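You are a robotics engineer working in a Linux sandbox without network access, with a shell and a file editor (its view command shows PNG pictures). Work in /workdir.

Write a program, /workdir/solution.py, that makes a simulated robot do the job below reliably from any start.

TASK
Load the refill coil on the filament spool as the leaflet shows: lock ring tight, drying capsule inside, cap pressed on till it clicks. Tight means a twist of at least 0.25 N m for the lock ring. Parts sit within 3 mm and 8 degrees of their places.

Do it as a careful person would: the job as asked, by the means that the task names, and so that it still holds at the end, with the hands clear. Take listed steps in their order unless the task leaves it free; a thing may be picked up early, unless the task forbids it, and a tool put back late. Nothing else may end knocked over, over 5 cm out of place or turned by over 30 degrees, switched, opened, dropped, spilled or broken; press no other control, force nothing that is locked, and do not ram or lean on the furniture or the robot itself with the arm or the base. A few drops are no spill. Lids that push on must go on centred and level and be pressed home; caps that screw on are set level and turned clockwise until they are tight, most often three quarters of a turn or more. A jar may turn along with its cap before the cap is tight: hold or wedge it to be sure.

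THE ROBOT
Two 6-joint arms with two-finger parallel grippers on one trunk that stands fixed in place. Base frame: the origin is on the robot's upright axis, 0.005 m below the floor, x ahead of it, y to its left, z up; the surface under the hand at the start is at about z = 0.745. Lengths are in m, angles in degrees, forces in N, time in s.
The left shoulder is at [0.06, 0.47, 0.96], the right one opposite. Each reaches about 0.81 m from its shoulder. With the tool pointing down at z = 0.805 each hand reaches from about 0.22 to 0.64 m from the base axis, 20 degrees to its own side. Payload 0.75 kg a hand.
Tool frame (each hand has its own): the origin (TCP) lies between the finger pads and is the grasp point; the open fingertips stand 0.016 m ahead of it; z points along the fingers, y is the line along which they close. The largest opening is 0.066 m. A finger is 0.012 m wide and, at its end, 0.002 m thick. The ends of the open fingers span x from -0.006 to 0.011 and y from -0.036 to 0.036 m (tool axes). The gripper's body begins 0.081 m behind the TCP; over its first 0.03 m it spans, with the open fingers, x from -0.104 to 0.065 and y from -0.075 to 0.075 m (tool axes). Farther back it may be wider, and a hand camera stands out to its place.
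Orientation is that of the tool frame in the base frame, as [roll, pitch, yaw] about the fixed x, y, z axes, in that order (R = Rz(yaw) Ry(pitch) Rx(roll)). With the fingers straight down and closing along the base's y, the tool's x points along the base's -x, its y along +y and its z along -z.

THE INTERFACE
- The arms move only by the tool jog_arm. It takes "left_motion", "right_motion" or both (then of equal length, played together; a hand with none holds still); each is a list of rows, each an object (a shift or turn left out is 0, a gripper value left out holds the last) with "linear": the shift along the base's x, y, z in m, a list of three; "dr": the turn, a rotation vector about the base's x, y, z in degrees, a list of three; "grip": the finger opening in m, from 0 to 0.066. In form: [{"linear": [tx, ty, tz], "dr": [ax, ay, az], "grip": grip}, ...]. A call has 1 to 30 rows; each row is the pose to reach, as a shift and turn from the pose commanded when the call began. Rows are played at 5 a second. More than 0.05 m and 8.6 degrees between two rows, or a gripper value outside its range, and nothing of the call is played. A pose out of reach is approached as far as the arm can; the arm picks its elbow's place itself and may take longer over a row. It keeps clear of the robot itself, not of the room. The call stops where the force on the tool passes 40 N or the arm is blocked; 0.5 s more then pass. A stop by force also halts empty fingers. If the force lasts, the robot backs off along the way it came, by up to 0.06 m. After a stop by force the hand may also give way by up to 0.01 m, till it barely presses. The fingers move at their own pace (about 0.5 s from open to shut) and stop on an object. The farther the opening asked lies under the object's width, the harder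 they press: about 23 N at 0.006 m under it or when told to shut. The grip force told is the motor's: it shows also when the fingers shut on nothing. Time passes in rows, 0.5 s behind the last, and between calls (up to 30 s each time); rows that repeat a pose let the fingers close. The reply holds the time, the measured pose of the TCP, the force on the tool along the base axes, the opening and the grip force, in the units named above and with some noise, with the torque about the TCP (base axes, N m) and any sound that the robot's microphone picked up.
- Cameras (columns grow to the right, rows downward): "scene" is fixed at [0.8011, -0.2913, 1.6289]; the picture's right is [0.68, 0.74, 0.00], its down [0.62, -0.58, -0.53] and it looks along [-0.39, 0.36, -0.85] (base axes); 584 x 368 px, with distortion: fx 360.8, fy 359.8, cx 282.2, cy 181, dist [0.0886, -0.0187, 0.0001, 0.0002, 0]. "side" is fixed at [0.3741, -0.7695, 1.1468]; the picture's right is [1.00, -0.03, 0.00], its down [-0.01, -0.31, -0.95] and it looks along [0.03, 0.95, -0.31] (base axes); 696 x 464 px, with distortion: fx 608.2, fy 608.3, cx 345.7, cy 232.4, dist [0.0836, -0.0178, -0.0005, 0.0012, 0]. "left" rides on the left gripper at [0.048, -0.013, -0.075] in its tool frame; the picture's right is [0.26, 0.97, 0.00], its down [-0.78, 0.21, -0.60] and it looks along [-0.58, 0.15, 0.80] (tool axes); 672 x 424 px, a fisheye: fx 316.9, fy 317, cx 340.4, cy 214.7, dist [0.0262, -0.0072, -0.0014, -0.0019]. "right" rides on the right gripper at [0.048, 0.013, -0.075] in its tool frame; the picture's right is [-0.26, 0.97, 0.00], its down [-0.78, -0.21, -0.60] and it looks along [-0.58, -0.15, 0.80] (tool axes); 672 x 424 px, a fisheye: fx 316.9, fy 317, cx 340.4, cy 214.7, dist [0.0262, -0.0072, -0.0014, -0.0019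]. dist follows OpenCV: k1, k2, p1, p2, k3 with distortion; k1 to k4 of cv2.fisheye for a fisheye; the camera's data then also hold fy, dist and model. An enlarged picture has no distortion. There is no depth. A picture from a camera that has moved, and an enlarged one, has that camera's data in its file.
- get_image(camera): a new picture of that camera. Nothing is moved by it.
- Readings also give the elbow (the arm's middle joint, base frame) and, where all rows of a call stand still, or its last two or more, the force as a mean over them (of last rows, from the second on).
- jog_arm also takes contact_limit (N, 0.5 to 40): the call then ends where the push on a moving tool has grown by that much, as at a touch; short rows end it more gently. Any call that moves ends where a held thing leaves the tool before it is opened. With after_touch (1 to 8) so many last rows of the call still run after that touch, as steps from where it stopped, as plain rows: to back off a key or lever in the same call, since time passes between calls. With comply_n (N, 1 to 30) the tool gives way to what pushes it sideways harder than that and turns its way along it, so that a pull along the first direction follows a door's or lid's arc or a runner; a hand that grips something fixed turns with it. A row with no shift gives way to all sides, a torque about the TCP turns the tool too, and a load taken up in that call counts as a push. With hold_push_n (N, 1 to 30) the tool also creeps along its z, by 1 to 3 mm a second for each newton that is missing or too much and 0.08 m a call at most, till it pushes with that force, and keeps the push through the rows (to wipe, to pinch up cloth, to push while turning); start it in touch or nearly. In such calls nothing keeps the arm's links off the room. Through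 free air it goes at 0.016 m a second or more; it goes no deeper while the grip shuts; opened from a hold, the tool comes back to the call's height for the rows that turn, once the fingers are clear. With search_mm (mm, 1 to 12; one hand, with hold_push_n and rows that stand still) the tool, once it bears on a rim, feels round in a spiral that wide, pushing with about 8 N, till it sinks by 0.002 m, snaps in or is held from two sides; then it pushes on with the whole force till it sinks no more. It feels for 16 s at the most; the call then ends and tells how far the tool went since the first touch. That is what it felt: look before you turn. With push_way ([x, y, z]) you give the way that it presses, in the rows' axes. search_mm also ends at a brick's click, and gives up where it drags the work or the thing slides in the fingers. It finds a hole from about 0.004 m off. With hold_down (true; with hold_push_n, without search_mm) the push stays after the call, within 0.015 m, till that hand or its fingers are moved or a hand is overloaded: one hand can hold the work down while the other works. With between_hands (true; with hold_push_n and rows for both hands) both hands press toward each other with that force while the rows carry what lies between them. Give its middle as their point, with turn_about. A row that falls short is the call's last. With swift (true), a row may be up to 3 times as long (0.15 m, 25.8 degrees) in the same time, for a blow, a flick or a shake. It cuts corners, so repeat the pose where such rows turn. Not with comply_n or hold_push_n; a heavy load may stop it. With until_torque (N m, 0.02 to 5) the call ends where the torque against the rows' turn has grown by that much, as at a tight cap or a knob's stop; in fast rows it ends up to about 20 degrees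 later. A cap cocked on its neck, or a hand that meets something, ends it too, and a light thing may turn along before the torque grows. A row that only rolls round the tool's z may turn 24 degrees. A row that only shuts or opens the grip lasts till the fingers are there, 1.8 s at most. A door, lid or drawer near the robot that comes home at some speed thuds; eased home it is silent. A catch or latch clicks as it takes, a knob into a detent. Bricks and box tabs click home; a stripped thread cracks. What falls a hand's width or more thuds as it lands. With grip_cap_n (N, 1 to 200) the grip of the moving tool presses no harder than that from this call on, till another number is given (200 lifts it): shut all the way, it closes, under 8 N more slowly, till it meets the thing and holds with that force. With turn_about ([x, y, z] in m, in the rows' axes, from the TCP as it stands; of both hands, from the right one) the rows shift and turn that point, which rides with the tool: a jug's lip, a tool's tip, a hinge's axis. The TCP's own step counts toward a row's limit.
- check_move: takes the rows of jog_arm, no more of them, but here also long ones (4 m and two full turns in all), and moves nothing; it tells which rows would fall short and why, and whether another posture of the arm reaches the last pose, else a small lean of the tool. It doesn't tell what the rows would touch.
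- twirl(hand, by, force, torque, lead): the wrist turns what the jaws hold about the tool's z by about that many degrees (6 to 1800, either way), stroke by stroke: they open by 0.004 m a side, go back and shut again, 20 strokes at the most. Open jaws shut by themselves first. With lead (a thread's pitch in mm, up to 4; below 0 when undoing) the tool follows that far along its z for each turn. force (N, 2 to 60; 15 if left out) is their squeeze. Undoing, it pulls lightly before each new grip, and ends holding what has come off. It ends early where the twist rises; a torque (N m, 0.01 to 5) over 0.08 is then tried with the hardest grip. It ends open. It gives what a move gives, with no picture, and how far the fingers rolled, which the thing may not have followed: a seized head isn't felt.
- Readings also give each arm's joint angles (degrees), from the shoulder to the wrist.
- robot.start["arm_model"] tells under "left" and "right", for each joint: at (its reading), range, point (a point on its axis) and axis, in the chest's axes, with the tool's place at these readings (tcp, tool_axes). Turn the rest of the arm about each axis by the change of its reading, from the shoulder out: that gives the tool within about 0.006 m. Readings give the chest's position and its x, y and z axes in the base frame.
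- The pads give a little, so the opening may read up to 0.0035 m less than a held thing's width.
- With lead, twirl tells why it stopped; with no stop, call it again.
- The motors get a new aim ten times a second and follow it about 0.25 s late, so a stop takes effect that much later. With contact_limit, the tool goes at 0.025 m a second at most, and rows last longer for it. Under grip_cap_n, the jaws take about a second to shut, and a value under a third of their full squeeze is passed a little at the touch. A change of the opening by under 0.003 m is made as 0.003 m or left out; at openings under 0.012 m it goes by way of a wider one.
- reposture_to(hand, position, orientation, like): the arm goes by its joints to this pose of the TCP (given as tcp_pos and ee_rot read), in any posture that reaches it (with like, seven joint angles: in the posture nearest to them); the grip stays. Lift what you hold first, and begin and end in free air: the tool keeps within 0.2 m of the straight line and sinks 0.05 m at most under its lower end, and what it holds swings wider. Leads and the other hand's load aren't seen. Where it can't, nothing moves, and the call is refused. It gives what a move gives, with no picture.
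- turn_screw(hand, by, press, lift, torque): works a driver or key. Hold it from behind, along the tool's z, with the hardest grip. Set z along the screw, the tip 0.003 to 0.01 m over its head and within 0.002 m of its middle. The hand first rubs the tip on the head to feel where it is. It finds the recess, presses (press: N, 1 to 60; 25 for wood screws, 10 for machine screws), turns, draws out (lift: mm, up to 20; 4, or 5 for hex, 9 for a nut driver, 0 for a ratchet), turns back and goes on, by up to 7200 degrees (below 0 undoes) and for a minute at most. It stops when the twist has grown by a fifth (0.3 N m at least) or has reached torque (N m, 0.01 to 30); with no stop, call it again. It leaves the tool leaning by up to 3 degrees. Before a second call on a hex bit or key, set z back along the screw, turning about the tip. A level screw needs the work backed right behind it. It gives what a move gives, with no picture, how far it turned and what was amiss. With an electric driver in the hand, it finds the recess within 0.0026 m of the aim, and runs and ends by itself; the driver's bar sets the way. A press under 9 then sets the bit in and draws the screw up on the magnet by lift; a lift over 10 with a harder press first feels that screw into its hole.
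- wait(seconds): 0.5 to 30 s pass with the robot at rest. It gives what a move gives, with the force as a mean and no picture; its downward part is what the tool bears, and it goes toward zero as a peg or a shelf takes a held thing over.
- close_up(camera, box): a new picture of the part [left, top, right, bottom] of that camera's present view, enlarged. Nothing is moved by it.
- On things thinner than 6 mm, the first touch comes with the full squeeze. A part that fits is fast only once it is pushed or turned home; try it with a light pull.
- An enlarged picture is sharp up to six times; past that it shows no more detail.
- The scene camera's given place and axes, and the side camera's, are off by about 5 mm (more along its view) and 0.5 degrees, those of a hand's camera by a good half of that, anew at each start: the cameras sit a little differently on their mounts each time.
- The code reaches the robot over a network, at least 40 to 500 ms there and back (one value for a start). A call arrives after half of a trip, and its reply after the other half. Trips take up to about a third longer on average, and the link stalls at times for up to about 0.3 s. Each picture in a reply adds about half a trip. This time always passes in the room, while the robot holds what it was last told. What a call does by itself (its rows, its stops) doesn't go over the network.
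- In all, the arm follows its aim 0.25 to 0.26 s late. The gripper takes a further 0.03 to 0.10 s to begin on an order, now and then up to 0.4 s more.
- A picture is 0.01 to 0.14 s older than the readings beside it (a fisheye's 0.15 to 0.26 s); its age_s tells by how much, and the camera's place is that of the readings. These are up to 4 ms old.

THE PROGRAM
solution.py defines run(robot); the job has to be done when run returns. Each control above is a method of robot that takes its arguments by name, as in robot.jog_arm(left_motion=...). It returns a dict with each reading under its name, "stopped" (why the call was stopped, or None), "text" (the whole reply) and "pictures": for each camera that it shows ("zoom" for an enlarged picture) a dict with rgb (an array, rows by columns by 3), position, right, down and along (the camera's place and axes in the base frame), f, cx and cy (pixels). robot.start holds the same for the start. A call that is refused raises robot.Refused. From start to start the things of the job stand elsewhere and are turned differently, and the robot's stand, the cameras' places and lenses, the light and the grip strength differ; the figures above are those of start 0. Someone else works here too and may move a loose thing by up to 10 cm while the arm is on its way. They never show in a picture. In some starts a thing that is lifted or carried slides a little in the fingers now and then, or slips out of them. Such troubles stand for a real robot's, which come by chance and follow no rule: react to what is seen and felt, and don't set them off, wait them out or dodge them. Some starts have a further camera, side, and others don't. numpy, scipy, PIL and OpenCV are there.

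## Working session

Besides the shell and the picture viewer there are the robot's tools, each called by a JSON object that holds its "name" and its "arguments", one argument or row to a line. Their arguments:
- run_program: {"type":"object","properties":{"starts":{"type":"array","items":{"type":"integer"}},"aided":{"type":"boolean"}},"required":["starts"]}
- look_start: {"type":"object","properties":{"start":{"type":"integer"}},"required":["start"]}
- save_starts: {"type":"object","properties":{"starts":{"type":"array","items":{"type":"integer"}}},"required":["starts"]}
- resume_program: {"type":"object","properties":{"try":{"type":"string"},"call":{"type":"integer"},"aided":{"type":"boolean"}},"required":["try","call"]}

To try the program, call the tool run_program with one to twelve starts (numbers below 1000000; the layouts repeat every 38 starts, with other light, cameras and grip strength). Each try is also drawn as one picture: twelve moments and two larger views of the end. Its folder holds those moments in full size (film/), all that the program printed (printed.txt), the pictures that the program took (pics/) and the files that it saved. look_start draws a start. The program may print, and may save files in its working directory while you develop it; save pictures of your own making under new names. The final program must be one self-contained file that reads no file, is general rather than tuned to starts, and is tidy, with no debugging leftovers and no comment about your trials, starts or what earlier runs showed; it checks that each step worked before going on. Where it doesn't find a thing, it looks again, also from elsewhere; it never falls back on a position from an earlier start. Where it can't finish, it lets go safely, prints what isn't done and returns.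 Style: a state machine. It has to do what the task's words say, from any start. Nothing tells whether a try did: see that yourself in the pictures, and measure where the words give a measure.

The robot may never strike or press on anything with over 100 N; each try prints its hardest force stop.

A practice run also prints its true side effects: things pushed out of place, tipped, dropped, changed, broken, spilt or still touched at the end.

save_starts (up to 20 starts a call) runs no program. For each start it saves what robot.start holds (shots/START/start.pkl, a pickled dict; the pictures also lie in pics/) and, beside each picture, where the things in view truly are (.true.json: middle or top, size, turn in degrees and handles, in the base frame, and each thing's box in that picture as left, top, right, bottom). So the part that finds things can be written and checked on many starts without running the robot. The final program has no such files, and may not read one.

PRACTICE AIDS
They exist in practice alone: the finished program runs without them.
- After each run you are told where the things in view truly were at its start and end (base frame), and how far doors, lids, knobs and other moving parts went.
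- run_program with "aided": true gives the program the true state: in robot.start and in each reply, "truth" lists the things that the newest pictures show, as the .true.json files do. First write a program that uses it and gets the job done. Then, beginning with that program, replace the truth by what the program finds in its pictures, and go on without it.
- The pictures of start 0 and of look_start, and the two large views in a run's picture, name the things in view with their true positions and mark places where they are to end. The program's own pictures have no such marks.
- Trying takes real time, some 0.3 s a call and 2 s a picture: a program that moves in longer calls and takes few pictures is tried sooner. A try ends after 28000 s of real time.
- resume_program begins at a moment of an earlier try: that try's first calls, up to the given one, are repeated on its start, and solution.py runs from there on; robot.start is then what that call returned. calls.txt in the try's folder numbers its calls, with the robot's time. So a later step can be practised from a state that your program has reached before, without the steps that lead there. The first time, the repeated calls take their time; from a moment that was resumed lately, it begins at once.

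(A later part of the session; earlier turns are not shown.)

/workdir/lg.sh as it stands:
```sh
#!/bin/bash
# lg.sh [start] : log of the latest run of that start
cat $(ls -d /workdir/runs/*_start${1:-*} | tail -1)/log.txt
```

```bash
cd /workdir && ./lg.sh 23 | sed -n '/== spool flange/,$p' | grep -v "^.... *f0.*\(lock ring\|stem sup\)" | cut -c1-140 | awk '/twist/{n++; if (n%4!=0 && $4<0.2) next} {print}' | grep -v "## \(screw\|regrip\)" | head -230
```

```text
 94 == spool flange right cost 0.028 tilt 20.0 [29.69 35.03 97.37 -3.4  27.7   6.73] from [ 505.9  -222.21  748.14] [-0.  0.  1.]
 96 ## approach
 98   f047 spool flange sup 0.73 n 540 err 0.15/0.13 p [-0.25 -1.61  0.45] lean [0.09 0.25] T [0.505, -0.222, 0.76] 0 -87.0
 98 ## grip
100   f048 spool flange sup 0.67 n 379 err 0.14/0.13 p [ 0.55  0.03 -0.37] lean [0.09 0.09] T [0.505, -0.222, 0.76] 0 -87.0
102   f049 spool flange sup 0.69 n 422 err 0.09/0.10 p [-0.03 -0.16 -0.35] lean [0.25 0.04] T [0.505, -0.222, 0.76] 0 -87.0
104    width 48.8 off [-0.69 -0.57 -0.07]
104 ## lift
106   f050 spool flange sup 0.75 n 406 err 0.08/0.11 p [ 0.24 -0.27  0.04] lean [ 0.26 -0.09] T [0.506, -0.221, 0.862] 0 -86.0
106 ## carry
108   f051 spool flange sup 0.75 n 406 err 0.08/0.10 p [-0.06 -0.42 -0.06] lean [ 0.06 -0.19] T [0.493, -0.027, 0.864] 0 -67.0
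109   f052 stack sup 0.79 n 434 err 0.72/0.10 p [-1.36  3.23  1.44] lean [0.28 0.26] T [0.493, -0.027, 0.79] 0 -86.0
109 ## insert
110    h 62 miss [-0.47 -1.7  -1.9 ] F [-3.73 -4.59 -0.64] w 48.8
111    h 58 miss [-0.19 -0.95  1.03] F [ 2.95  3.06 -0.33] w 48.8
112    h 54 miss [ 0.04 -1.8   0.55] F [-1.8  -2.06  0.  ] w 48.8
113    h 45 miss [-0.94 -1.45  0.11] F [-3.23 -3.22 -0.51] w 48.8
114    h 40 miss [-0.07 -0.39 -0.21] F [ 5.76  6.46 -1.93] w 48.8
115    h 35 miss [0.45 0.13 4.9 ] F [-1.84 -1.18  3.05] w 48.8
116    rocked 39.469 [-3.3  -3.62  0.76]
117    h 34 miss [ 1.86 -0.08  5.06] F [-3.2  -3.36  3.88] w 48.8
118    h 42 miss [ 0.41 -1.3  -1.06] F [ 2.89  3.14 -2.51] w 48.8
119   f053 spool flange sup 0.70 n 366 err 0.08/0.10 p [-0.2  -0.3   0.23] lean [0.65 0.7 ] T [0.491, -0.025, 0.838] 1 -66.0
120    rocked 39.58 [-4.05 -4.48  1.77]
121    h 35 miss [2.17 0.79 4.95] F [-3.27 -3.65  3.88] w 48.8
122    h 42 miss [ 0.57  0.02 -1.73] F [ 1.14  1.52 -2.39] w 48.8
123   f054 spool flange sup 0.70 n 358 err 0.08/0.10 p [-0.12  0.19 -0.09] lean [0.64 0.63] T [0.491, -0.024, 0.837] 1 -66.0
124    rocked 39.573 [-4.22 -4.49  1.11]
125    h 35 miss [2.08 1.26 5.03] F [-4.19 -4.77  3.42] w 48.8
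126    h 42 miss [ 1.32  1.18 -0.79] F [ 4.09  4.11 -2.81] w 48.8
127   f055 spool flange sup 0.71 n 370 err 0.08/0.10 p [-0.45 -0.4  -0.01] lean [0.58 0.57] T [0.492, -0.023, 0.838] 1 -66.0
128    rocked 36.74 [-3.6  -4.68 -0.78]
128 #### SETBACK the spool flange does not go on
128 ## recover
128 ## lift
130   f056 spool flange sup 0.75 n 398 err 0.08/0.10 p [ 0.03 -0.73  0.21] lean [0.44 0.89] T [0.491, -0.027, 0.861] 1 -66.0
130 ## carry
132   f057 spool flange sup 0.74 n 392 err 0.08/0.10 p [ 0.02  0.31 -0.26] lean [0.38 0.3 ] T [0.49, -0.025, 0.863] 0 -66.0
133   f058 stack sup 0.81 n 422 err 0.70/0.11 p [-0.76  2.24  2.58] lean [0.36 0.17] T [0.493, -0.027, 0.79] 0 -87.0
133 ## insert
134    h 62 miss [-0.96 -0.54 -0.46] F [-2.34 -1.81 -0.15] w 48.8
135    h 58 miss [-0.19  0.22  1.93] F [0.55 0.24 0.51] w 48.8
136    h 54 miss [0.2  0.68 1.43] F [0.4  0.18 0.42] w 48.8
137    h 45 miss [-0.38 -0.48 -1.18] F [-3.09 -3.06 -0.44] w 48.8
138    h 39 miss [0.38 0.05 0.99] F [ 4.23  5.05 -1.95] w 48.8
139    h 34 miss [0.67 0.28 5.89] F [-3.73 -3.47  3.74] w 48.8
140    rocked 39.91 [0.74 0.37 0.72]
141    h 35 miss [1.83 0.58 4.49] F [-1.2  -1.34  3.36] w 48.7
142    h 41 miss [ 0.54 -0.11 -0.29] F [ 3.16  3.3  -3.31] w 48.7
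143   f059 spool flange sup 0.72 n 367 err 0.08/0.10 p [-0.3  -0.38  0.06] lean [0.63 1.03] T [0.491, -0.024, 0.839] 1 -65.0
144    rocked 39.04 [-5.71 -6.8   2.72]
145    h 34 miss [2.72 0.09 5.37] F [-3.56 -3.67  5.01] w 48.7
146    h 41 miss [1.45 0.79 0.29] F [ 3.9   3.97 -2.41] w 48.7
147   f060 spool flange sup 0.75 n 382 err 0.08/0.10 p [-0.59 -0.57  0.05] lean [0.64 0.58] T [0.492, -0.024, 0.839] 1 -64.0
148    rocked 37.279 [-3.26 -3.78  0.08]
149    h 32 miss [ 0.31 -3.05 -1.06] F [-2.66 -3.17  0.72] w 48.7
150    h 27 miss [ 1.55 -2.11  1.91] F [-1.72 -1.99  2.32] w 48.7
151    h 22 miss [ 2.03 -1.27  6.59] F [-5.   -5.61  6.85] w 48.7
152    rocked 23.659 [-1.86 -2.52 -0.18]
153    h 19 miss [ 1.14 -1.57  2.45] F [-3.36 -3.74  3.31] w 48.6
154    h 14 miss [ 0.55 -1.75 -0.07] F [-0.85 -0.85  0.62] w 48.6
155    h 9 miss [ 0.97 -1.75  0.53] F [-0.88 -1.12  0.28] w 48.6
156    h 4 miss [-0.07 -1.77 -1.62] F [-2.68 -2.95  1.69] w 48.5
157    h -1 miss [ 1.39 -1.29  0.57] F [-0.63 -1.04  6.07] w 48.5
158    h -6 miss [ 1.5  -1.13  5.58] F [-4.7  -4.93  8.41] w 48.5
159   f061 spool flange sup 0.69 n 251 err 0.09/0.14 p [ 0.05 -0.04 -0.03] lean [0.38 0.21] T [0.492, -0.025, 0.797] 0 -62.0
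159 ## release
162 ## inspect
163   f062 spool flange sup 0.78 n 489 err 0.08/0.10 p [-0.43  0.19  0.62] lean [0.34 0.39] T [0.492, -0.025, 0.797] 0 -62.0
164    OFF spool flange [0.68 0.98 0.12] 0.517
164 ## next_part
164 ## plan
164 == lock ring right cost 0.203 tilt 25.0 [ 59.05  40.1   92.65 -26.05  26.    47.89] from [370.1  -28.25 746.49] [-0.01 -0.01  1.  ]
164 ## approach
166 ## grip
172    width 51.4 off [0.22 0.55 0.77]
172 ## lift
174 ## carry
177 ## insert
178    h 38 miss [-0.99  0.37  1.65] F [-0.16 -0.15  1.38] w 51.4
179    h 34 miss [-0.69  0.93  0.55] F [ 0.05 -0.05  1.3 ] w 51.4
180    h 30 miss [ 0.22  0.4  -0.28] F [-0.69 -0.55  0.87] w 51.4
181    h 21 miss [-0.17 -0.37 -0.49] F [0.95 0.48 1.1 ] w 51.4
182    h 15 miss [ 0.08 -0.5   0.6 ] F [0.22 0.08 0.93] w 51.4
183    h 10 miss [ 0.54 -0.19  0.01] F [0.25 0.15 1.24] w 51.4
184    h 5 miss [ 0.6  -0.04  3.62] F [-6.14 -6.6   5.86] w 51.4
190    twist 32.0 0.069 F [-1.76 -2.67 16.53] miss [ 0.9  -0.4  -0.29] [ 0.   -0.25  0.18] 51.4
200    width 51.2 off [ 0.3  -0.52 -2.7 ]
204    twist 64.0 0.065 F [6.16 5.35 9.03] miss [-0.76 -0.77 -0.3 ] [0.01 0.09 0.26] 51.2
208    twist 96.0 0.075 F [-5.23 -5.18 18.51] miss [-1.11 -0.4  -0.88] [-0.11  0.25  0.45] 51.2
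212    twist 128.0 0.116 F [-1.23 -1.95 15.34] miss [-1.46  0.52 -1.15] [ 0.13 -0.05  0.28] 51.2
222    width 52.4 off [ 1.25  0.48 -1.77]
226    twist 160.0 0.034 F [6.57 6.41 8.01] miss [-0.04 -0.26 -0.2 ] [-0.12 -0.2   0.37] 52.4
230    twist 192.0 0.066 F [-4.59 -5.01 17.24] miss [-0.43 -0.24 -0.83] [-0.16 -0.03  0.43] 52.4
234    twist 224.0 0.049 F [-6.12 -7.06 17.95] miss [-0.64 -0.19 -1.33] [-0.37  0.13 -0.18] 52.4
244    width 52.8 off [-0.14  0.09 -1.19]
248    twist 256.0 0.062 F [5.44 5.41 9.1 ] miss [-0.7  -0.61 -0.47] [-0.21 -0.11  0.04] 52.8
252    twist 288.0 0.039 F [-5.66 -6.2  17.91] miss [-1.32 -0.14 -1.  ] [-0.23  0.02  0.59] 52.8
256    twist 320.0 0.106 F [-5.29 -5.83 17.31] miss [-1.32  0.73 -1.13] [-0.15 -0.04 -0.07] 52.8
266    width 52.7 off [-0.38 -0.31 -1.14]
270    twist 352.0 0.044 F [6.74 6.53 8.26] miss [-0.51 -0.59 -0.53] [-0.03 -0.09  0.36] 52.7
274    twist 384.0 0.033 F [-6.13 -5.61 17.38] miss [-0.56 -0.33 -0.79] [-0.17  0.07  0.43] 52.7
278    twist 416.0 0.076 F [-5.82 -6.54 17.35] miss [-0.93  0.41 -1.2 ] [-0.22 -0.02  0.4 ] 52.6
288    width 51.8 off [ 0.88 -1.44 -2.41]
292    twist 448.0 0.069 F [7.12 6.25 7.38] miss [-0.05 -0.97 -0.34] [-0.2   0.    0.03] 51.8
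296    twist 480.0 0.087 F [-6.17 -6.43 18.53] miss [-0.59 -1.11 -0.77] [-0.21  0.02  0.04] 51.8
300    twist 512.0 0.091 F [-6.44 -7.14 18.12] miss [-0.97 -0.83 -1.23] [-0.42  0.24 -0.25] 51.6
310    width 51.4 off [-0.7   0.18  1.95]
314    twist 544.0 0.036 F [6.63 5.83 7.75] miss [-0.97 -0.55 -0.49] [0.   0.08 0.28] 51.4
318    twist 576.0 -0.008 F [-4.69 -5.19 17.79] miss [-1.1   0.14 -0.88] [-0.29  0.24  0.14] 51.4
322    twist 608.0 0.057 F [-4.   -4.92 16.44] miss [-0.73  1.25 -1.29] [-0.1   0.21  0.12] 51.4
332    width 52.1 off [ 0.07  1.26 -1.45]
336    twist 640.0 0.022 F [5.41 4.9  8.58] miss [-0.1  -1.44 -0.4 ] [-0.32  0.11  0.46] 52.1
340    twist 672.0 0.033 F [-8.   -8.95 19.75] miss [-0.55 -1.1  -0.9 ] [-0.51  0.12  0.55] 52.0
344    twist 704.0 0.1 F [-6.82 -7.33 18.03] miss [-1.44 -0.78 -1.25] [-0.43  0.38 -0.26] 52.1
349   f100 stem sup 0.74 n 261 err 0.16/0.09 p [-1.31  0.75 -0.09] lean [-0.02 -0.01] T [0.489, -0.027, 0.79] 0 -89.0
351   f101 lock ring sup 0.74 n 243 err 0.08/0.15 p [ 1.58 -1.38  0.1 ] lean [0.31 0.58] T [0.489, -0.027, 0.819] 0 129.0
352   f102 stem sup 0.72 n 268 err 0.15/0.09 p [ 0.97 -0.56  0.19] lean [ 0.   -0.02] T [0.489, -0.027, 0.79] 0 -89.0
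354    width 52.6 off [0.4  0.13 1.62]
358    twist 736.0 0.021 F [3.5  3.35 9.41] miss [-0.86 -0.37 -0.61] [0.07 0.2  0.04] 52.6
362    twist 768.0 0.034 F [-4.94 -5.13 17.57] miss [-1.08  0.24 -1.05] [-0.24  0.41 -0.25] 52.6
366    twist 800.0 0.077 F [-4.07 -4.3  16.07] miss [-0.8   0.84 -1.49] [-0.24  0.09  0.18] 52.6
370   f103 lock ring sup 0.73 n 239 err 0.08/0.13 p [-0.49 -0.35  0.65] lean [ 0.72 -0.19] T [0.489, -0.027, 0.818] 0 34.0
371   f104 stem sup 0.77 n 294 err 0.15/0.09 p [-0.69  0.56 -0.3 ] lean [-0.01  0.  ] T [0.489, -0.027, 0.79] 0 -89.0
373   f105 lock ring sup 0.66 n 216 err 0.09/0.15 p [ 1.31 -1.68  0.52] lean [-0.08  0.95] T [0.489, -0.027, 0.818] 0 34.0
374   f106 stem sup 0.77 n 291 err 0.14/0.09 p [ 0.78 -0.63  0.28] lean [ 0. -0.] T [0.489, -0.027, 0.79] 0 -89.0
376    width 52.8 off [ 0.52 -0.34 -2.  ]
380    twist 832.0 0.015 F [5.57 5.   8.33] miss [-0.45 -0.98 -0.52] [-0.11 -0.05  0.05] 52.8
384    twist 864.0 0.07 F [-8.43 -9.01 19.58] miss [-1.08 -0.6  -0.95] [-0.4   0.41  0.38] 52.8
388    twist 896.0 0.095 F [-5.22 -5.95 18.08] miss [-1.21  0.06 -1.61] [-0.24  0.13  0.49] 52.8
392   f107 lock ring sup 0.67 n 213 err 0.08/0.14 p [-0.14  0.17  0.68] lean [0.4  0.02] T [0.489, -0.027, 0.817] 0 -60.0
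393   f108 stem sup 0.71 n 271 err 0.14/0.09 p [-0.7   0.31  0.03] lean [-0.02  0.  ] T [0.489, -0.027, 0.79] 0 -89.0
395   f109 lock ring sup 0.68 n 223 err 0.08/0.15 p [ 1.16 -1.28  0.14] lean [-0.01  0.63] T [0.489, -0.027, 0.817] 0 -60.0
396   f110 stem sup 0.77 n 294 err 0.15/0.09 p [ 0.4  -0.07 -0.  ] lean [-0.    0.01] T [0.489, -0.027, 0.79] 0 -89.0
398    width 52.6 off [ 0.84  0.38 -2.76]
402    twist 928.0 0.066 F [7.09 6.18 7.87] miss [ 0.22 -1.05 -0.44] [-0.24  0.13  0.1 ] 52.6
406    twist 960.0 0.023 F [-6.19 -6.76 19.19] miss [-0.07 -0.95 -1.04] [-0.2   0.2   0.08] 52.6
410    twist 992.0 0.006 F [-3.02 -3.8  17.3 ] miss [-0.43 -0.85 -1.24] [-0.28 -0.04  0.32] 52.6
414   f111 lock ring sup 0.65 n 182 err 0.08/0.14 p [-0.6   0.95 -0.04] lean [0.63 0.14] T [0.489, -0.027, 0.816] 0 -156.0
415   f112 stem sup 0.65 n 251 err 0.15/0.09 p [-0.55  0.2  -0.18] lean [-0.02  0.  ] T [0.489, -0.027, 0.79] 0 -89.0
417   f113 lock ring sup 0.68 n 213 err 0.08/0.16 p [ 1.55 -1.58  0.06] lean [0.12 0.48] T [0.489, -0.027, 0.816] 0 -156.0
418   f114 stem sup 0.74 n 283 err 0.15/0.09 p [ 0.68 -0.62  0.05] lean [ 0.   -0.01] T [0.489, -0.027, 0.79] 0 -89.0
420    width 51.8 off [-0.25  0.33 -0.59]
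424    twist 1024.0 0.023 F [3.66 3.24 9.41] miss [-0.21 -0.85 -0.62] [-0.03 -0.05  0.05] 51.7
428    twist 1056.0 0.037 F [-6.65 -7.28 19.21] miss [-0.88 -0.61 -1.06] [-0.09  0.12  0.17] 51.6
432    twist 1088.0 0.376 F [-5.44 -6.85 17.35] miss [-1.18  0.08 -1.38] [-0.44  0.27  0.81] 51.6
433    twist 1096.0 0.863 F [-2.37 -4.94 16.  ] miss [-1.33  0.03 -1.85] [-1.67 -0.21  3.47] 51.8
434 ## release
437 ## inspect
438   f115 lock ring sup 0.64 n 209 err 0.10/0.17 p [-0.24  0.88  2.1 ] lean [0.58 0.06] T [0.489, -0.027, 0.816] 0 111.0
439   f116 stem sup 0.73 n 330 err 0.15/0.09 p [-1.05  0.89  0.68] lean [-0.08  0.  ] T [0.489, -0.027, 0.79] 0 -90.0
439    OFF lock ring [-0.61  0.02  1.1 ] 0.581
439 ## next_part
439 ## plan
439 == drying capsule right cost 0.005 tilt 25.0 [58.03 42.29 76.46  3.66 35.84 -7.91] from [369.32  39.5  744.48] [-0.01 -0.01  1.  ]
439 ## approach
441   f117 drying capsule sup 0.92 n 250 err 0.40/0.16 p [3.03 4.68 2.82] lean [0.15 0.08] T [0.369, 0.045, 0.782] 0 81.0
441 ## grip
443   f118 drying capsule sup 0.84 n 356 err 0.12/0.05 p [ 0.64  0.1  -0.18] lean [0.17 0.13] T [0.369, 0.045, 0.782] 0 81.0
445   f119 drying capsule sup 0.84 n 325 err 0.11/0.07 p [-0.09 -0.28 -0.2 ] lean [0.22 0.2 ] T [0.369, 0.045, 0.782] 0 81.0
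447    width 16.2 off [-0.66 -0.65 -1.66]
447 ## lift
449   f120 drying capsule sup 0.85 n 200 err 0.16/0.10 p [-0.    0.5   0.11] lean [0.05 0.38] T [0.371, 0.045, 0.887] 0 81.0
449 ## carry
451   f121 drying capsule sup 0.86 n 206 err 0.17/0.10 p [-0.25 -0.16 -0.26] lean [0.18 0.16] T [0.488, -0.028, 0.884] 0 61.0
452   f122 stem sup 0.72 n 301 err 0.16/0.09 p [ 0.19 -0.31 -0.06] lean [-0.06 -0.04] T [0.489, -0.027, 0.79] 0 -90.0
452 ## insert
453    h 68 miss [-0.45 -1.33 -1.37] F [-1.7  -1.65  0.63] w 16.2
454    h 64 miss [0.81 0.17 0.34] F [-0.41 -0.17  1.07] w 16.2
455    h 60 miss [ 0.25  0.42 -0.53] F [-1.34 -1.32  0.28] w 16.2
456    h 58 miss [ 0.2   0.55 -0.23] F [-0.42 -0.52  1.07] w 16.2
457    h 53 miss [-0.38 -0.07 -1.59] F [ 4.97  5.34 -0.46] w 16.2
458    h 48 miss [0.67 0.77 1.13] F [ 0.   -0.16  1.41] w 16.2
459    h 43 miss [ 0.01 -0.56 -1.19] F [-2.09 -2.17 -0.08] w 16.2
460    h 38 miss [0.45 0.3  0.03] F [ 5.02  5.18 -0.7 ] w 16.2
461    h 33 miss [-0.65 -0.35 -0.43] F [-0.98 -1.5   0.79] w 16.2
462    h 28 miss [-0.37  0.03 -0.99] F [-1.67 -1.83  1.05] w 16.2
463    h 23 miss [-0.13 -0.25 -0.48] F [ 3.38  3.49 -1.52] w 16.2
464    h 18 miss [-0.33 -0.55 -1.19] F [-1.67 -1.89  0.78] w 16.2
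465    h 13 miss [-0.64 -0.7  -1.09] F [-1.99 -2.38  0.67] w 16.2
466    h 8 miss [0.66 0.42 1.51] F [0.68 0.51 1.38] w 16.2
467    h 3 miss [-0.13 -0.26 -0.98] F [0.18 0.12 1.39] w 16.2
468    h -2 miss [0.61 0.24 3.11] F [-5.11 -5.46  4.44] w 16.2
469    h -7 miss [1.45 0.86 7.81] F [-6.27 -6.16 15.92] w 16.2
470   f123 drying capsule sup 0.68 n 51 err 0.86/0.59 p [ 0.24 -0.02  0.66] lean [-0.66 -0.7 ] T [0.489, -0.026, 0.814] 1 62.0
470 ## release
473 ## inspect
474   f124 drying capsule sup 0.71 n 153 err 0.33/0.31 p [-1.36 -0.64 -2.39] lean [0.04 0.11] T [0.489, -0.027, 0.812] 0 62.0
475   f125 stem sup 0.73 n 271 err 0.16/0.09 p [ 0.32  0.15 -0.28] lean [-0.06 -0.03] T [0.489, -0.027, 0.79] 0 -90.0
475    OFF drying capsule [ 0.1   0.09 -0.87] 0.118
475 ## next_part
475 ## plan
475 == stem cap left cost 0.565 tilt 40.0 [-68.56  52.56  70.65 -14.23  23.82  65.9 ] from [ 284.31 -130.91  741.02] [-0.45 -0.04  0.89]
477 ## approach
480   f126 stem cap sup 0.95 n 311 err 0.16/0.12 p [0.21 5.82 3.56] lean [-22.38  -1.37] T [0.276, -0.125, 0.759] 23 112.0
480 ## grip
482   f127 stem cap sup 0.94 n 348 err 0.06/0.07 p [-0.08 -0.09  0.29] lean [-22.42  -1.42] T [0.276, -0.125, 0.759] 23 112.0
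484   f128 stem cap sup 0.96 n 344 err 0.05/0.06 p [0.16 0.07 0.11] lean [-22.42  -1.43] T [0.276, -0.125, 0.759] 23 112.0
486    width 34.1 off [0.97 0.18 0.66]
486 ## lift
488   f129 stem cap sup 0.86 n 202 err 0.07/0.10 p [ 1.22 -0.06  0.21] lean [-23.06  -1.68] T [0.277, -0.124, 0.876] 24 112.0
488 ## carry
490   f130 stem cap sup 0.93 n 219 err 0.07/0.10 p [-0.19  0.17  0.37] lean [-0.19 -0.31] T [0.488, -0.026, 0.879] 0 -176.0
491   f131 stem sup 0.70 n 274 err 0.15/0.09 p [-0.12 -0.11  0.46] lean [-0.05  0.02] T [0.489, -0.027, 0.79] 0 -90.0
491 ## insert
492    h 35 miss [-0.31  1.28 -1.76] F [-2.79  3.28  0.23] w 34.1
493    h 31 miss [-0.12  0.56  0.56] F [-0.94  1.34  1.1 ] w 34.1
494    h 27 miss [-1.08  0.53 -2.54] F [ 0.04 -0.02  1.12] w 34.1
495    h 27 miss [-1.41 -0.09 -1.5 ] F [ 4.78 -5.38 -1.78] w 34.1
496    h 21 miss [0.03 0.99 1.13] F [ 0.53 -0.21  1.06] w 34.1
497    h 16 miss [0.07 0.57 0.5 ] F [-0.02 -0.03  1.26] w 34.1
498    h 11 miss [-0.07  0.52  2.11] F [ 0.59 -0.47  1.41] w 34.1
499    h 6 miss [0.31 0.14 2.59] F [ 0.87 -0.58  1.66] w 34.1
500    h 1 miss [ 0.64 -0.31  1.78] F [ 0.19 -0.2   1.07] w 34.1
501    h -4 miss [ 0.93 -0.35  4.58] F [-3.25  3.84  3.89] w 34.1
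502   f132 stem cap sup 0.95 n 224 err 0.07/0.10 p [ 0.06 -0.38 -0.5 ] lean [-0.1  0. ] T [0.489, -0.027, 0.84] 0 -176.0
502 ## press
503    h -0 miss [ 0.79 -0.24 -0.  ] F [ 5.38 -5.8   4.39] w 34.1
504   f133 stem cap sup 0.95 n 225 err 0.06/0.09 p [0.15 0.07 0.1 ] lean [-0.1   0.01] T [0.488, -0.026, 0.84] 0 -176.0
504    pressed 8 0.065
505    h 0 miss [ 1.28  0.03 -0.1 ] F [ 3.28 -3.4  10.14] w 34.1
506   f134 stem cap sup 0.95 n 225 err 0.06/0.09 p [-0.13 -0.09  0.24] lean [-0.09  0.07] T [0.488, -0.026, 0.84] 0 -176.0
506    pressed 13 0.205
507    h 0 miss [ 1.36 -0.11 -0.08] F [ 2.52 -2.48 15.29] w 34.1
508   f135 stem cap sup 0.95 n 226 err 0.06/0.10 p [-0.05  0.09  0.04] lean [-0.18  0.13] T [0.488, -0.026, 0.839] 0 -176.0
508    pressed 18 0.159
509    !! 963.5 left None ['heard: snap']
509    h 0 miss [ 1.45  0.02 -0.97] F [ 6.4  -7.39 17.71] w 34.1
510   f136 stem cap sup 0.95 n 224 err 0.06/0.10 p [0.1  0.12 0.04] lean [-0.23  0.1 ] T [0.489, -0.026, 0.838] 0 -177.0
510    pressed 23 -0.768
```

View /workdir/runs/016_start23/film.png

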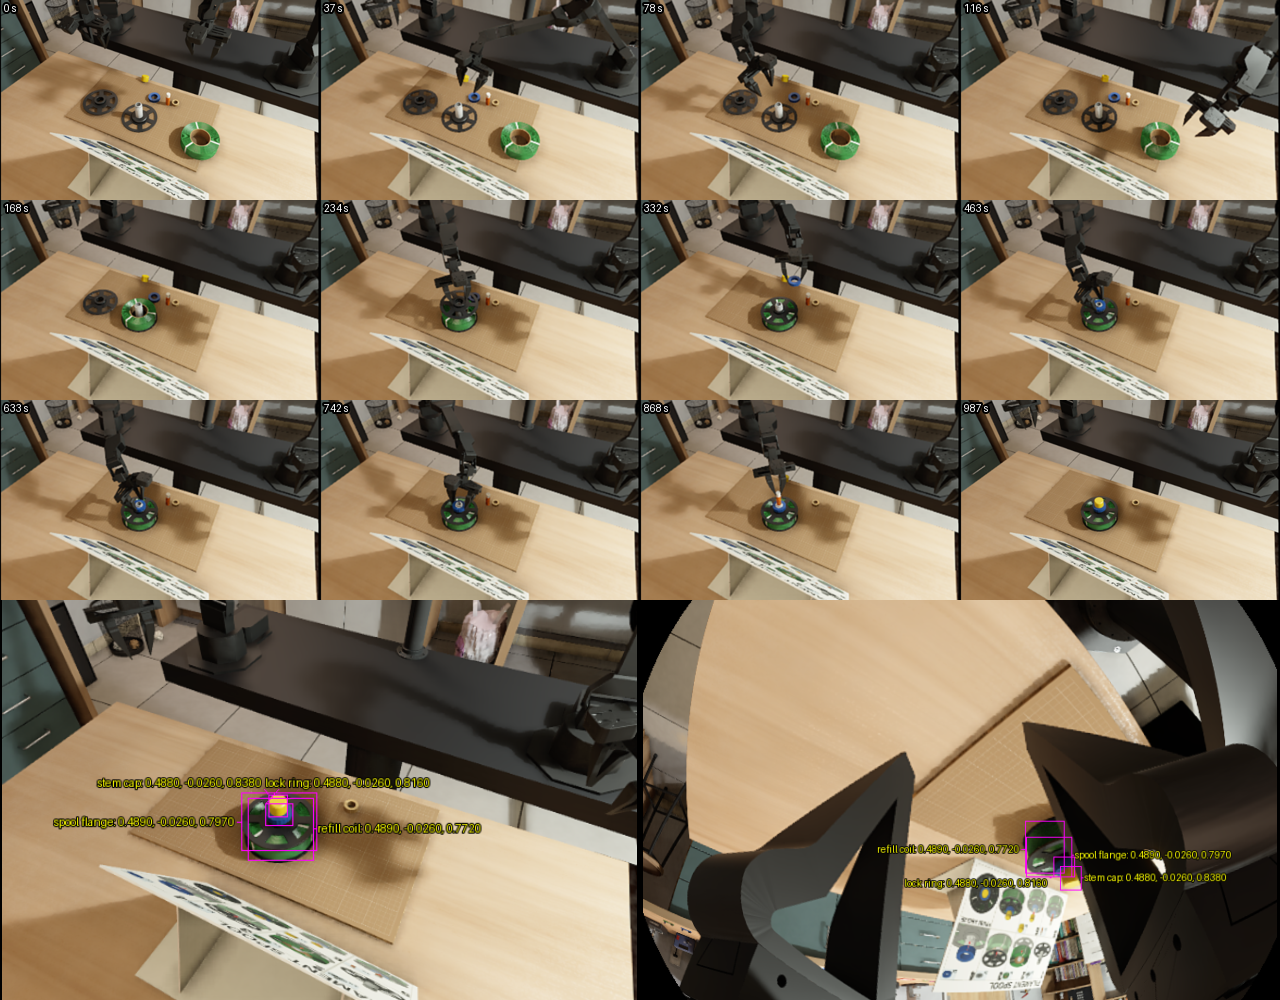

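```bash
cd /workdir && ./lg.sh 0 | sed -n '/== refill/,$p' | cut -c1-150 | awk '/twist/{n++; if (n%6!=0 && $4<0.2) next} {print}' | grep -v "## \|lock ring sup" | head -150
```

```text
 66 == refill coil left cost 0.169 tilt 23.27 [-30.7   19.9  122.9   35.79  24.11 -36.3 ] from [447.7  354.21 752.14] [-0.01  0.11  0.99]
 68   f037 refill coil sup 0.87 n 505 err 0.13/0.10 p [-0.4   3.62  1.22] lean [-0.7   6.49] T [0.446, 0.358, 0.773] 7 -12.0
 70   f038 refill coil sup 0.88 n 522 err 0.07/0.07 p [0.37 0.45 0.03] lean [-0.73  6.41] T [0.446, 0.358, 0.773] 7 -12.0
 72   f039 refill coil sup 0.89 n 370 err 0.10/0.09 p [-0.08 -0.12 -0.02] lean [-0.73  6.44] T [0.446, 0.358, 0.773] 7 -12.0
 74    width 37.4 off [-1.74  1.64 -0.88]
 76   f040 refill coil sup 0.89 n 301 err 0.11/0.10 p [-0.8   6.44  4.02] lean [-1.95 -0.55] T [0.443, 0.362, 0.872] 2 -8.0
 78   f041 refill coil sup 0.93 n 315 err 0.11/0.10 p [-0.16 -0.05 -0.03] lean [ 0.37 -0.03] T [0.482, 0.069, 0.877] 0 -39.0
 79   f042 stack sup 0.75 n 490 err 0.65/0.09 p [-0.02  0.2  -0.2 ] lean [0.06 0.29] T [0.484, 0.068, 0.795] 0 -85.0
 79   stem support 0.683 110
 80    h 94 miss [-2.8   1.12 -1.64] F [-2.96  3.62 -3.41] w 37.4
 81    h 90 miss [-2.13  0.02 -0.88] F [-1.71  2.17 -2.79] w 37.4
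 82    h 86 miss [-2.03 -0.18 -0.38] F [-2.32  2.78 -3.28] w 37.4
 83    h 16 miss [-0.87  1.3  -1.41] F [ 0.27 -0.74 -2.42] w 37.4
 84    h 9 miss [-1.2   1.95  0.2 ] F [-1.86  1.83 -2.31] w 37.4
 85    h 4 miss [-1.31  1.38 -0.1 ] F [-1.42  1.8  -2.58] w 37.2
 86    h -1 miss [-0.71  1.07  1.25] F [-1.27  1.17 -1.97] w 37.2
 87    h -6 miss [0.55 0.51 5.01] F [-3.06  4.39  3.17] w 37.2
 88   f043 refill coil sup 0.92 n 286 err 0.11/0.10 p [-0.06  0.19  0.25] lean [-0.   -0.26] T [0.484, 0.069, 0.778] 0 -38.0
 92   f044 refill coil sup 0.88 n 445 err 0.09/0.10 p [-0.38 -0.33  0.11] lean [0.07 0.02] T [0.484, 0.069, 0.777] 0 -38.0
 93   f045 stem sup 0.67 n 324 err 0.17/0.08 p [-0.6   0.18  0.39] lean [-0.07 -0.01] T [0.484, 0.068, 0.795] 0 -85.0
 93    OFF refill coil [ 0.82  0.19 -0.63] 0.071
 93 == spool flange right cost 0.654 tilt 35.0 [ 38.57  41.62  88.74 -42.44  22.18  60.73] from [ 546.05 -149.47  755.24] [-0.01  0.01  1.  ]
 97   f046 spool flange sup 0.75 n 555 err 0.16/0.10 p [-0.58 -0.83 -2.49] lean [0.2 0.3] T [0.541, -0.153, 0.765] 0 -71.0
 99   f047 spool flange sup 0.70 n 411 err 0.15/0.11 p [ 0.87  0.48 -1.  ] lean [0.03 0.14] T [0.541, -0.153, 0.765] 0 -71.0
101   f048 spool flange sup 0.68 n 408 err 0.08/0.08 p [-0.14  0.05 -0.16] lean [0.32 0.09] T [0.541, -0.153, 0.765] 0 -71.0
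103    width 49.2 off [-0.86  0.79 -0.08]
105   f049 spool flange sup 0.74 n 378 err 0.07/0.09 p [-0.49  1.1   0.06] lean [ 0.61 -0.09] T [0.541, -0.152, 0.864] 0 -72.0
107   f050 spool flange sup 0.68 n 353 err 0.08/0.09 p [ 0.41 -0.14  0.02] lean [0.05 0.1 ] T [0.483, 0.067, 0.869] 0 -31.0
108   f051 stack sup 0.91 n 550 err 0.43/0.09 p [ 0.22 -0.89 -0.51] lean [-0.01 -0.  ] T [0.484, 0.068, 0.795] 0 -85.0
109    h 62 miss [ 1.16 -0.13  2.6 ] F [0.08 0.6  0.44] w 49.2
110    h 58 miss [-0.25 -2.15 -4.06] F [-4.97 -6.07 -1.14] w 49.2
111    h 54 miss [-0.32 -1.92 -3.67] F [-5.18 -5.82 -0.77] w 49.2
112    h 45 miss [ 0.35 -1.22  0.25] F [-1.83 -1.99  0.39] w 49.2
113    h 40 miss [ 0.84 -0.61  0.01] F [-1.52 -2.36  0.6 ] w 49.2
114    h 35 miss [ 0.57 -0.4  -0.43] F [ 3.84  4.79 -1.91] w 49.2
115    h 30 miss [0.39 0.25 0.24] F [ 0.03 -0.25  0.6 ] w 49.2
116    h 25 miss [ 0.55 -0.26 -0.09] F [-0.26 -0.22  0.39] w 49.2
117    h 20 miss [ 0.42 -0.22  1.74] F [ 3.82  5.03 -2.06] w 49.2
118    h 15 miss [ 0.27 -0.34  0.52] F [-0.95 -1.41  0.91] w 49.2
119    h 10 miss [ 0.21 -0.72 -0.73] F [-2.22 -2.61  0.5 ] w 49.2
120    h 5 miss [ 0.05 -0.2   0.08] F [ 6.8   8.45 -1.81] w 49.2
121    h -0 miss [-0.08 -0.46  0.13] F [-2.94 -4.04  1.19] w 49.2
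122    h -5 miss [0.73 0.7  4.68] F [-3.77 -4.82  4.61] w 49.2
123   f052 spool flange sup 0.70 n 280 err 0.08/0.14 p [-0.55 -0.04 -0.31] lean [0.38 0.45] T [0.484, 0.069, 0.802] 0 -30.0
127   f053 spool flange sup 0.75 n 459 err 0.09/0.10 p [ 0.57 -0.13  0.57] lean [0.03 0.4 ] T [0.484, 0.069, 0.802] 0 -30.0
128   f054 stem sup 0.70 n 332 err 0.14/0.09 p [ 0.43 -0.23 -0.29] lean [-0.05 -0.07] T [0.484, 0.068, 0.795] 0 -85.0
128    OFF spool flange [0.4  0.86 0.18] 0.4
128 == lock ring left cost 0.106 tilt 20.0 [-57.77  36.49  96.9   12.84  27.61 -26.87] from [349.66  49.1  751.13] [-0.01  0.    1.  ]
138    width 51.2 off [ 0.11 -0.09  0.25]
143   f060 stem sup 0.67 n 66 err 0.47/0.10 p [ 0.02 -0.14 -0.31] lean [-0. -0.] T [0.484, 0.068, 0.795] 0 -85.0
144    h 38 miss [0.52 0.3  0.61] F [0.13 0.31 0.8 ] w 51.2
145    h 34 miss [-0.1   0.79 -0.79] F [-2.23  2.49  0.28] w 51.2
146    h 30 miss [ 0.48  0.34 -0.17] F [-0.52  0.88  1.2 ] w 51.2
147    h 21 miss [-0.14  0.98 -1.54] F [ 0.8  -0.88  1.42] w 51.2
148    h 14 miss [-0.16  1.26  1.49] F [-3.4   3.33  3.96] w 51.2
149    h 9 miss [-0.27  0.93 -0.69] F [-1.74  2.54  1.04] w 51.2
150    h 4 miss [0.12 0.76 4.2 ] F [-4.39  4.98  6.69] w 51.2
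158    twist 48.0 0.122 F [-4.5   4.12 17.38] miss [ 0.51  1.21 -0.64] [0.03 0.17 1.1 ] 51.2
163   f063 stem sup 0.67 n 202 err 0.18/0.09 p [0.17 1.43 0.79] lean [ 0.02 -0.02] T [0.483, 0.069, 0.795] 0 -85.0
167   f065 stem sup 0.63 n 196 err 0.19/0.09 p [-0.76 -1.26  0.23] lean [-0.02  0.01] T [0.483, 0.069, 0.795] 0 -85.0
169    width 53.0 off [ 0.06 -1.34  0.59]
175    twist 96.0 0.008 F [ 8.66 -8.61  7.01] miss [ 0.3   1.06 -0.8 ] [-0.11 -0.13  0.46] 53.0
181    twist 144.0 0.079 F [-3.4   3.09 15.19] miss [ 1.38  1.34 -2.59] [0.07 0.25 0.65] 53.0
187   f067 stem sup 0.67 n 203 err 0.18/0.09 p [ 0.73  1.73 -0.11] lean [ 0.02 -0.01] T [0.483, 0.069, 0.795] 0 -85.0
191   f069 stem sup 0.61 n 195 err 0.19/0.09 p [-0.95 -1.66 -0.19] lean [-0.03  0.  ] T [0.483, 0.069, 0.795] 0 -85.0
193    width 52.2 off [ 0.11 -0.22 -0.67]
198    twist 192.0 0.061 F [ 6.73 -7.07  8.12] miss [-0.12  1.   -0.48] [-0.07  0.08  0.61] 52.0
204    twist 240.0 0.072 F [-4.65  4.61 15.06] miss [ 0.85  1.75 -3.9 ] [0.53 0.29 0.04] 51.2
210   f071 stem sup 0.64 n 199 err 0.19/0.09 p [ 0.55  1.97 -0.04] lean [ 0.01 -0.01] T [0.483, 0.07, 0.795] 0 -85.0
213   f073 stem sup 0.62 n 200 err 0.19/0.09 p [-0.68 -1.08 -0.01] lean [-0.02 -0.01] T [0.483, 0.07, 0.795] 0 -85.0
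215    width 52.2 off [-1.4  -0.01  0.69]
220    twist 288.0 0.077 F [ 6.47 -6.87  6.67] miss [-0.78  1.28 -3.07] [ 0.33  0.38 -0.18] 51.4
226    twist 336.0 0.089 F [-2.84  2.3  14.29] miss [ 0.78  1.16 -3.66] [0.42 0.05 0.17] 51.4
232   f075 stem sup 0.68 n 223 err 0.18/0.09 p [-1.12  0.29 -0.34] lean [0.03 0.01] T [0.481, 0.069, 0.795] 0 -86.0
235   f077 stem sup 0.70 n 239 err 0.18/0.09 p [-0.66 -1.16  0.11] lean [-0.03  0.  ] T [0.481, 0.069, 0.795] 0 -86.0
237    width 52.8 off [ 0.03  1.4  -2.86]
242    twist 384.0 0.048 F [ 6.98 -7.87  5.73] miss [-2.26  0.61 -5.14] [0.38 0.31 0.07] 52.2
248    twist 432.0 0.008 F [-5.01  4.38 12.77] miss [-2.03  2.06 -8.24] [0.52 0.75 0.13] 51.6
254   f079 stem sup 0.69 n 237 err 0.16/0.09 p [-0.93  2.59 -0.13] lean [0.03 0.02] T [0.48, 0.071, 0.795] 0 -87.0
257   f081 stem sup 0.67 n 230 err 0.17/0.09 p [-0.66 -0.72  0.15] lean [-0.03 -0.02] T [0.48, 0.071, 0.795] 0 -87.0
259    width 52.4 off [0.16 0.55 0.6 ]
264    twist 480.0 0.087 F [ 5.31 -5.31  8.46] miss [-0.73  1.05 -0.86] [0.18 0.12 0.37] 52.2
270    twist 528.0 0.015 F [-3.54  3.48 13.99] miss [ 0.27  2.17 -4.42] [0.57 0.47 0.25] 51.6
276   f083 stem sup 0.72 n 250 err 0.16/0.09 p [ 0.26  1.24 -0.2 ] lean [0.02 0.02] T [0.479, 0.071, 0.795] 0 -87.0
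279   f085 stem sup 0.74 n 256 err 0.16/0.09 p [-0.46 -0.7   0.22] lean [-0.04 -0.02] T [0.479, 0.071, 0.795] 0 -87.0
281    width 52.4 off [ 1.61 -0.26 -1.73]
286    twist 576.0 0.063 F [ 4.66 -5.4   8.54] miss [-1.01  0.51 -0.59] [0.26 0.23 0.54] 52.2
292    twist 624.0 0.076 F [-2.14  1.95 12.92] miss [-0.02  1.37 -3.46] [0.28 0.18 0.25] 51.6
298   f087 stem sup 0.72 n 253 err 0.16/0.09 p [-0.32  1.41 -0.07] lean [0.01 0.02] T [0.479, 0.072, 0.795] 0 -87.0
301   f089 stem sup 0.72 n 255 err 0.16/0.09 p [-0.31 -0.97  0.03] lean [-0.05 -0.02] T [0.479, 0.072, 0.795] 0 -87.0
303    width 52.6 off [ 1.31  0.41 -1.37]
308    twist 672.0 0.096 F [ 4.87 -6.02  8.83] miss [-1.81  0.65 -0.86] [ 0.09  0.15 -0.34] 52.4
314    twist 720.0 0.109 F [-3.2   2.83 12.45] miss [-1.18  2.6  -5.8 ] [0.74 0.36 0.11] 51.4
320   f091 stem sup 0.73 n 266 err 0.15/0.09 p [-0.32  1.67 -0.27] lean [0.01 0.03] T [0.478, 0.073, 0.795] 0 -87.0
323   f093 stem sup 0.69 n 254 err 0.16/0.09 p [-0.52 -0.84  0.09] lean [-0.06 -0.01] T [0.478, 0.073, 0.795] 0 -87.0
325    width 52.4 off [0.05 0.13 0.57]
330    twist 768.0 0.097 F [ 5.23 -5.74  8.28] miss [-0.71  0.87 -1.  ] [0.23 0.22 0.17] 52.2
336    twist 816.0 0.101 F [-0.71  0.9  11.78] miss [ 0.17  1.45 -4.71] [0.3  0.11 0.37] 51.4
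342   f095 stem sup 0.69 n 277 err 0.13/0.09 p [-1.    1.64  0.11] lean [0.01 0.02] T [0.476, 0.074, 0.795] 0 -88.0
345   f097 stem sup 0.72 n 284 err 0.14/0.09 p [-0.22 -0.55 -0.09] lean [-0.05 -0.02] T [0.476, 0.074, 0.795] 0 -88.0
347    width 52.2 off [ 0.21 -0.43  1.1 ]
352    twist 864.0 0.061 F [ 4.89 -5.74  9.16] miss [-1.31  1.31 -1.26] [ 0.24  0.12 -0.3 ] 51.6
358    twist 912.0 0.078 F [-3.06  2.91 15.87] miss [ 0.3   2.31 -2.24] [0.38 0.1  0.14] 51.6
364   f099 stem sup 0.71 n 281 err 0.14/0.09 p [0.66 0.45 0.11] lean [0.02 0.02] T [0.476, 0.073, 0.795] 0 -88.0
367   f101 stem sup 0.75 n 295 err 0.14/0.09 p [-0.67 -0.51 -0.09] lean [-0.05 -0.03] T [0.476, 0.073, 0.795] 0 -88.0
369    width 52.4 off [ 0.88  0.03 -2.03]
374    twist 960.0 0.041 F [ 4.6  -5.17  8.75] miss [-1.31  0.72 -1.19] [ 0.25  0.27 -0.09] 52.2
380    twist 1008.0 0.091 F [-3.81  3.9  15.86] miss [-0.25  2.38 -2.33] [ 0.27 -0.06  0.26] 51.6
386   f103 stem sup 0.67 n 267 err 0.14/0.09 p [0.35 0.84 0.03] lean [0.01 0.  ] T [0.476, 0.074, 0.795] 0 -88.0
389   f105 stem sup 0.73 n 289 err 0.14/0.09 p [-0.62 -0.49 -0.1 ] lean [-0.05 -0.02] T [0.476, 0.074, 0.795] 0 -88.0
391    width 52.4 off [ 0.19  0.8  -1.5 ]
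396    twist 1056.0 0.067 F [ 5.44 -6.03  8.13] miss [-1.29  1.2  -0.56] [0.23 0.09 0.33] 52.2
402    twist 1104.0 0.07 F [-3.8   3.49 12.69] miss [-0.89  2.76 -5.18] [ 0.57  0.45 -0.29] 51.4
408   f107 stem sup 0.70 n 285 err 0.14/0.09 p [-0.68  2.48 -0.11] lean [0.01 0.01] T [0.475, 0.076, 0.795] 0 -88.0
411   f109 stem sup 0.73 n 292 err 0.14/0.09 p [-0.51 -0.74  0.03] lean [-0.04 -0.02] T [0.475, 0.076, 0.795] 0 -88.0
413    width 52.2 off [-0.82 -0.4   0.4 ]
417    twist 1144.0 0.4 F [ 5.41 -7.    7.88] miss [-2.72  1.18 -1.55] [-0.37  0.71  1.52] 51.6
418    twist 1152.0 0.637 F [ 2.57 -3.98  8.97] miss [-3.37  1.8  -2.31] [-0.66  1.02  3.36] 51.6
424   f111 stem sup 0.68 n 291 err 0.17/0.09 p [-2.62  1.55  0.53] lean [-0.05 -0.  ] T [0.472, 0.077, 0.795] 0 -91.0
424    OFF lock ring [-0.69  0.12  1.22] 1.43
424 == drying capsule left cost 0.002 tilt 25.0 [-46.84  17.64 116.73   0.72  29.31  -1.84] from [339.68 173.26 754.25] [ 0.11 -0.11  0.99]
426   f112 drying capsule sup 0.66 n 182 err 0.51/0.17 p [ 6.13 -7.82  0.2 ] lean [-4.31  3.1 ] T [0.34, 0.167, 0.787] 0 -85.0
426 == drying capsule left cost 0.079 tilt 15.0 [-47.76  15.6  121.14   4.03  23.11  -5.33] from [345.8  165.44 754.45] [-0.08  0.05  1.  ]
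428   f113 drying capsule sup 0.68 n 198 err 0.40/0.24 p [-3.19  2.35 -2.47] lean [ 0.   -0.05] T [0.34, 0.167, 0.787] 0 -85.0
430   f114 drying capsule sup 0.60 n 271 err 0.14/0.19 p [ 0.37 -0.26 -0.08] lean [ 0.09 -0.01] T [0.34, 0.167, 0.787] 0 -85.0
432   f115 drying capsule sup 0.57 n 246 err 0.11/0.20 p [0.07 0.48 0.25] lean [-0.03  0.04] T [0.34, 0.167, 0.787] 0 -85.0
434    width 16.4 off [-0.04  0.81 -0.02]
436   f116 drying capsule sup 0.81 n 214 err 0.16/0.09 p [ 0.76 -0.68 -0.  ] lean [-0.28  0.85] T [0.34, 0.169, 0.89] 1 -86.0
438   f117 drying capsule sup 0.78 n 205 err 0.18/0.09 p [-0.04 -0.05  0.07] lean [ 0.34 -0.4 ] T [0.472, 0.078, 0.891] 0 -86.0
439   f118 stem sup 0.71 n 249 err 0.22/0.09 p [-0.04 -0.04  0.39] lean [-0.   -0.01] T [0.472, 0.077, 0.795] 0 -91.0
440    h 68 miss [ 0.41  1.25 -0.07] F [-1.31  1.49  0.14] w 16.4
441    h 64 miss [0.35 1.22 1.04] F [-0.91  1.19  0.38] w 16.4
442    h 60 miss [-0.77  0.94 -0.02] F [ 5.59 -5.68 -0.12] w 16.4
443    h 58 miss [-0.78  0.89  0.09] F [-1.38  1.12  0.83] w 16.4
444    h 53 miss [0.16 0.17 0.12] F [-1.54  0.94  0.36] w 16.4
445    h 48 miss [-0.    0.83  0.79] F [ 5.79 -5.9  -0.21] w 16.4
446    h 43 miss [-0.66  1.09 -0.09] F [-1.21  1.19  1.06] w 16.4
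447    h 38 miss [0.51 0.08 0.33] F [-0.16  0.04  1.37] w 16.4
448    h 33 miss [-0.22  1.18  0.32] F [ 5.73 -5.29 -0.45] w 16.4
449    h 28 miss [-0.57  1.36 -0.08] F [-1.71  1.66  0.47] w 16.4
450    h 23 miss [-0.11  0.76  0.04] F [-1.07  1.26  0.92] w 16.4
451    h 18 miss [0.21 1.13 0.22] F [ 5.33 -5.41 -0.57] w 16.4
452    h 13 miss [-0.5   1.1   0.02] F [-1.23  1.45  0.7 ] w 16.4
453    h 8 miss [0.12 0.44 0.55] F [0.24 0.14 1.14] w 16.4
454    h 3 miss [-0.47  0.86  0.56] F [-1.14  1.03  0.73] w 16.4
455    h -2 miss [0.46 0.81 0.65] F [ 4.79 -4.98 -0.17] w 16.4
456    h -7 miss [0.83 0.21 5.54] F [-5.65  6.31  7.71] w 16.4
457   f119 drying capsule sup 0.74 n 65 err 1.41/0.83 p [-0.31  1.27  1.77] lean [-1.41 -0.16] T [0.472, 0.077, 0.817] 1 -87.0
461   f120 drying capsule sup 0.63 n 146 err 0.32/0.37 p [ 0.6  -1.56 -1.91] lean [0.15 0.18] T [0.473, 0.077, 0.817] 0 -87.0
462   f121 stem sup 0.72 n 243 err 0.19/0.09 p [ 0.17  0.38 -0.37] lean [-0.02  0.02] T [0.472, 0.077, 0.795] 0 -91.0
```

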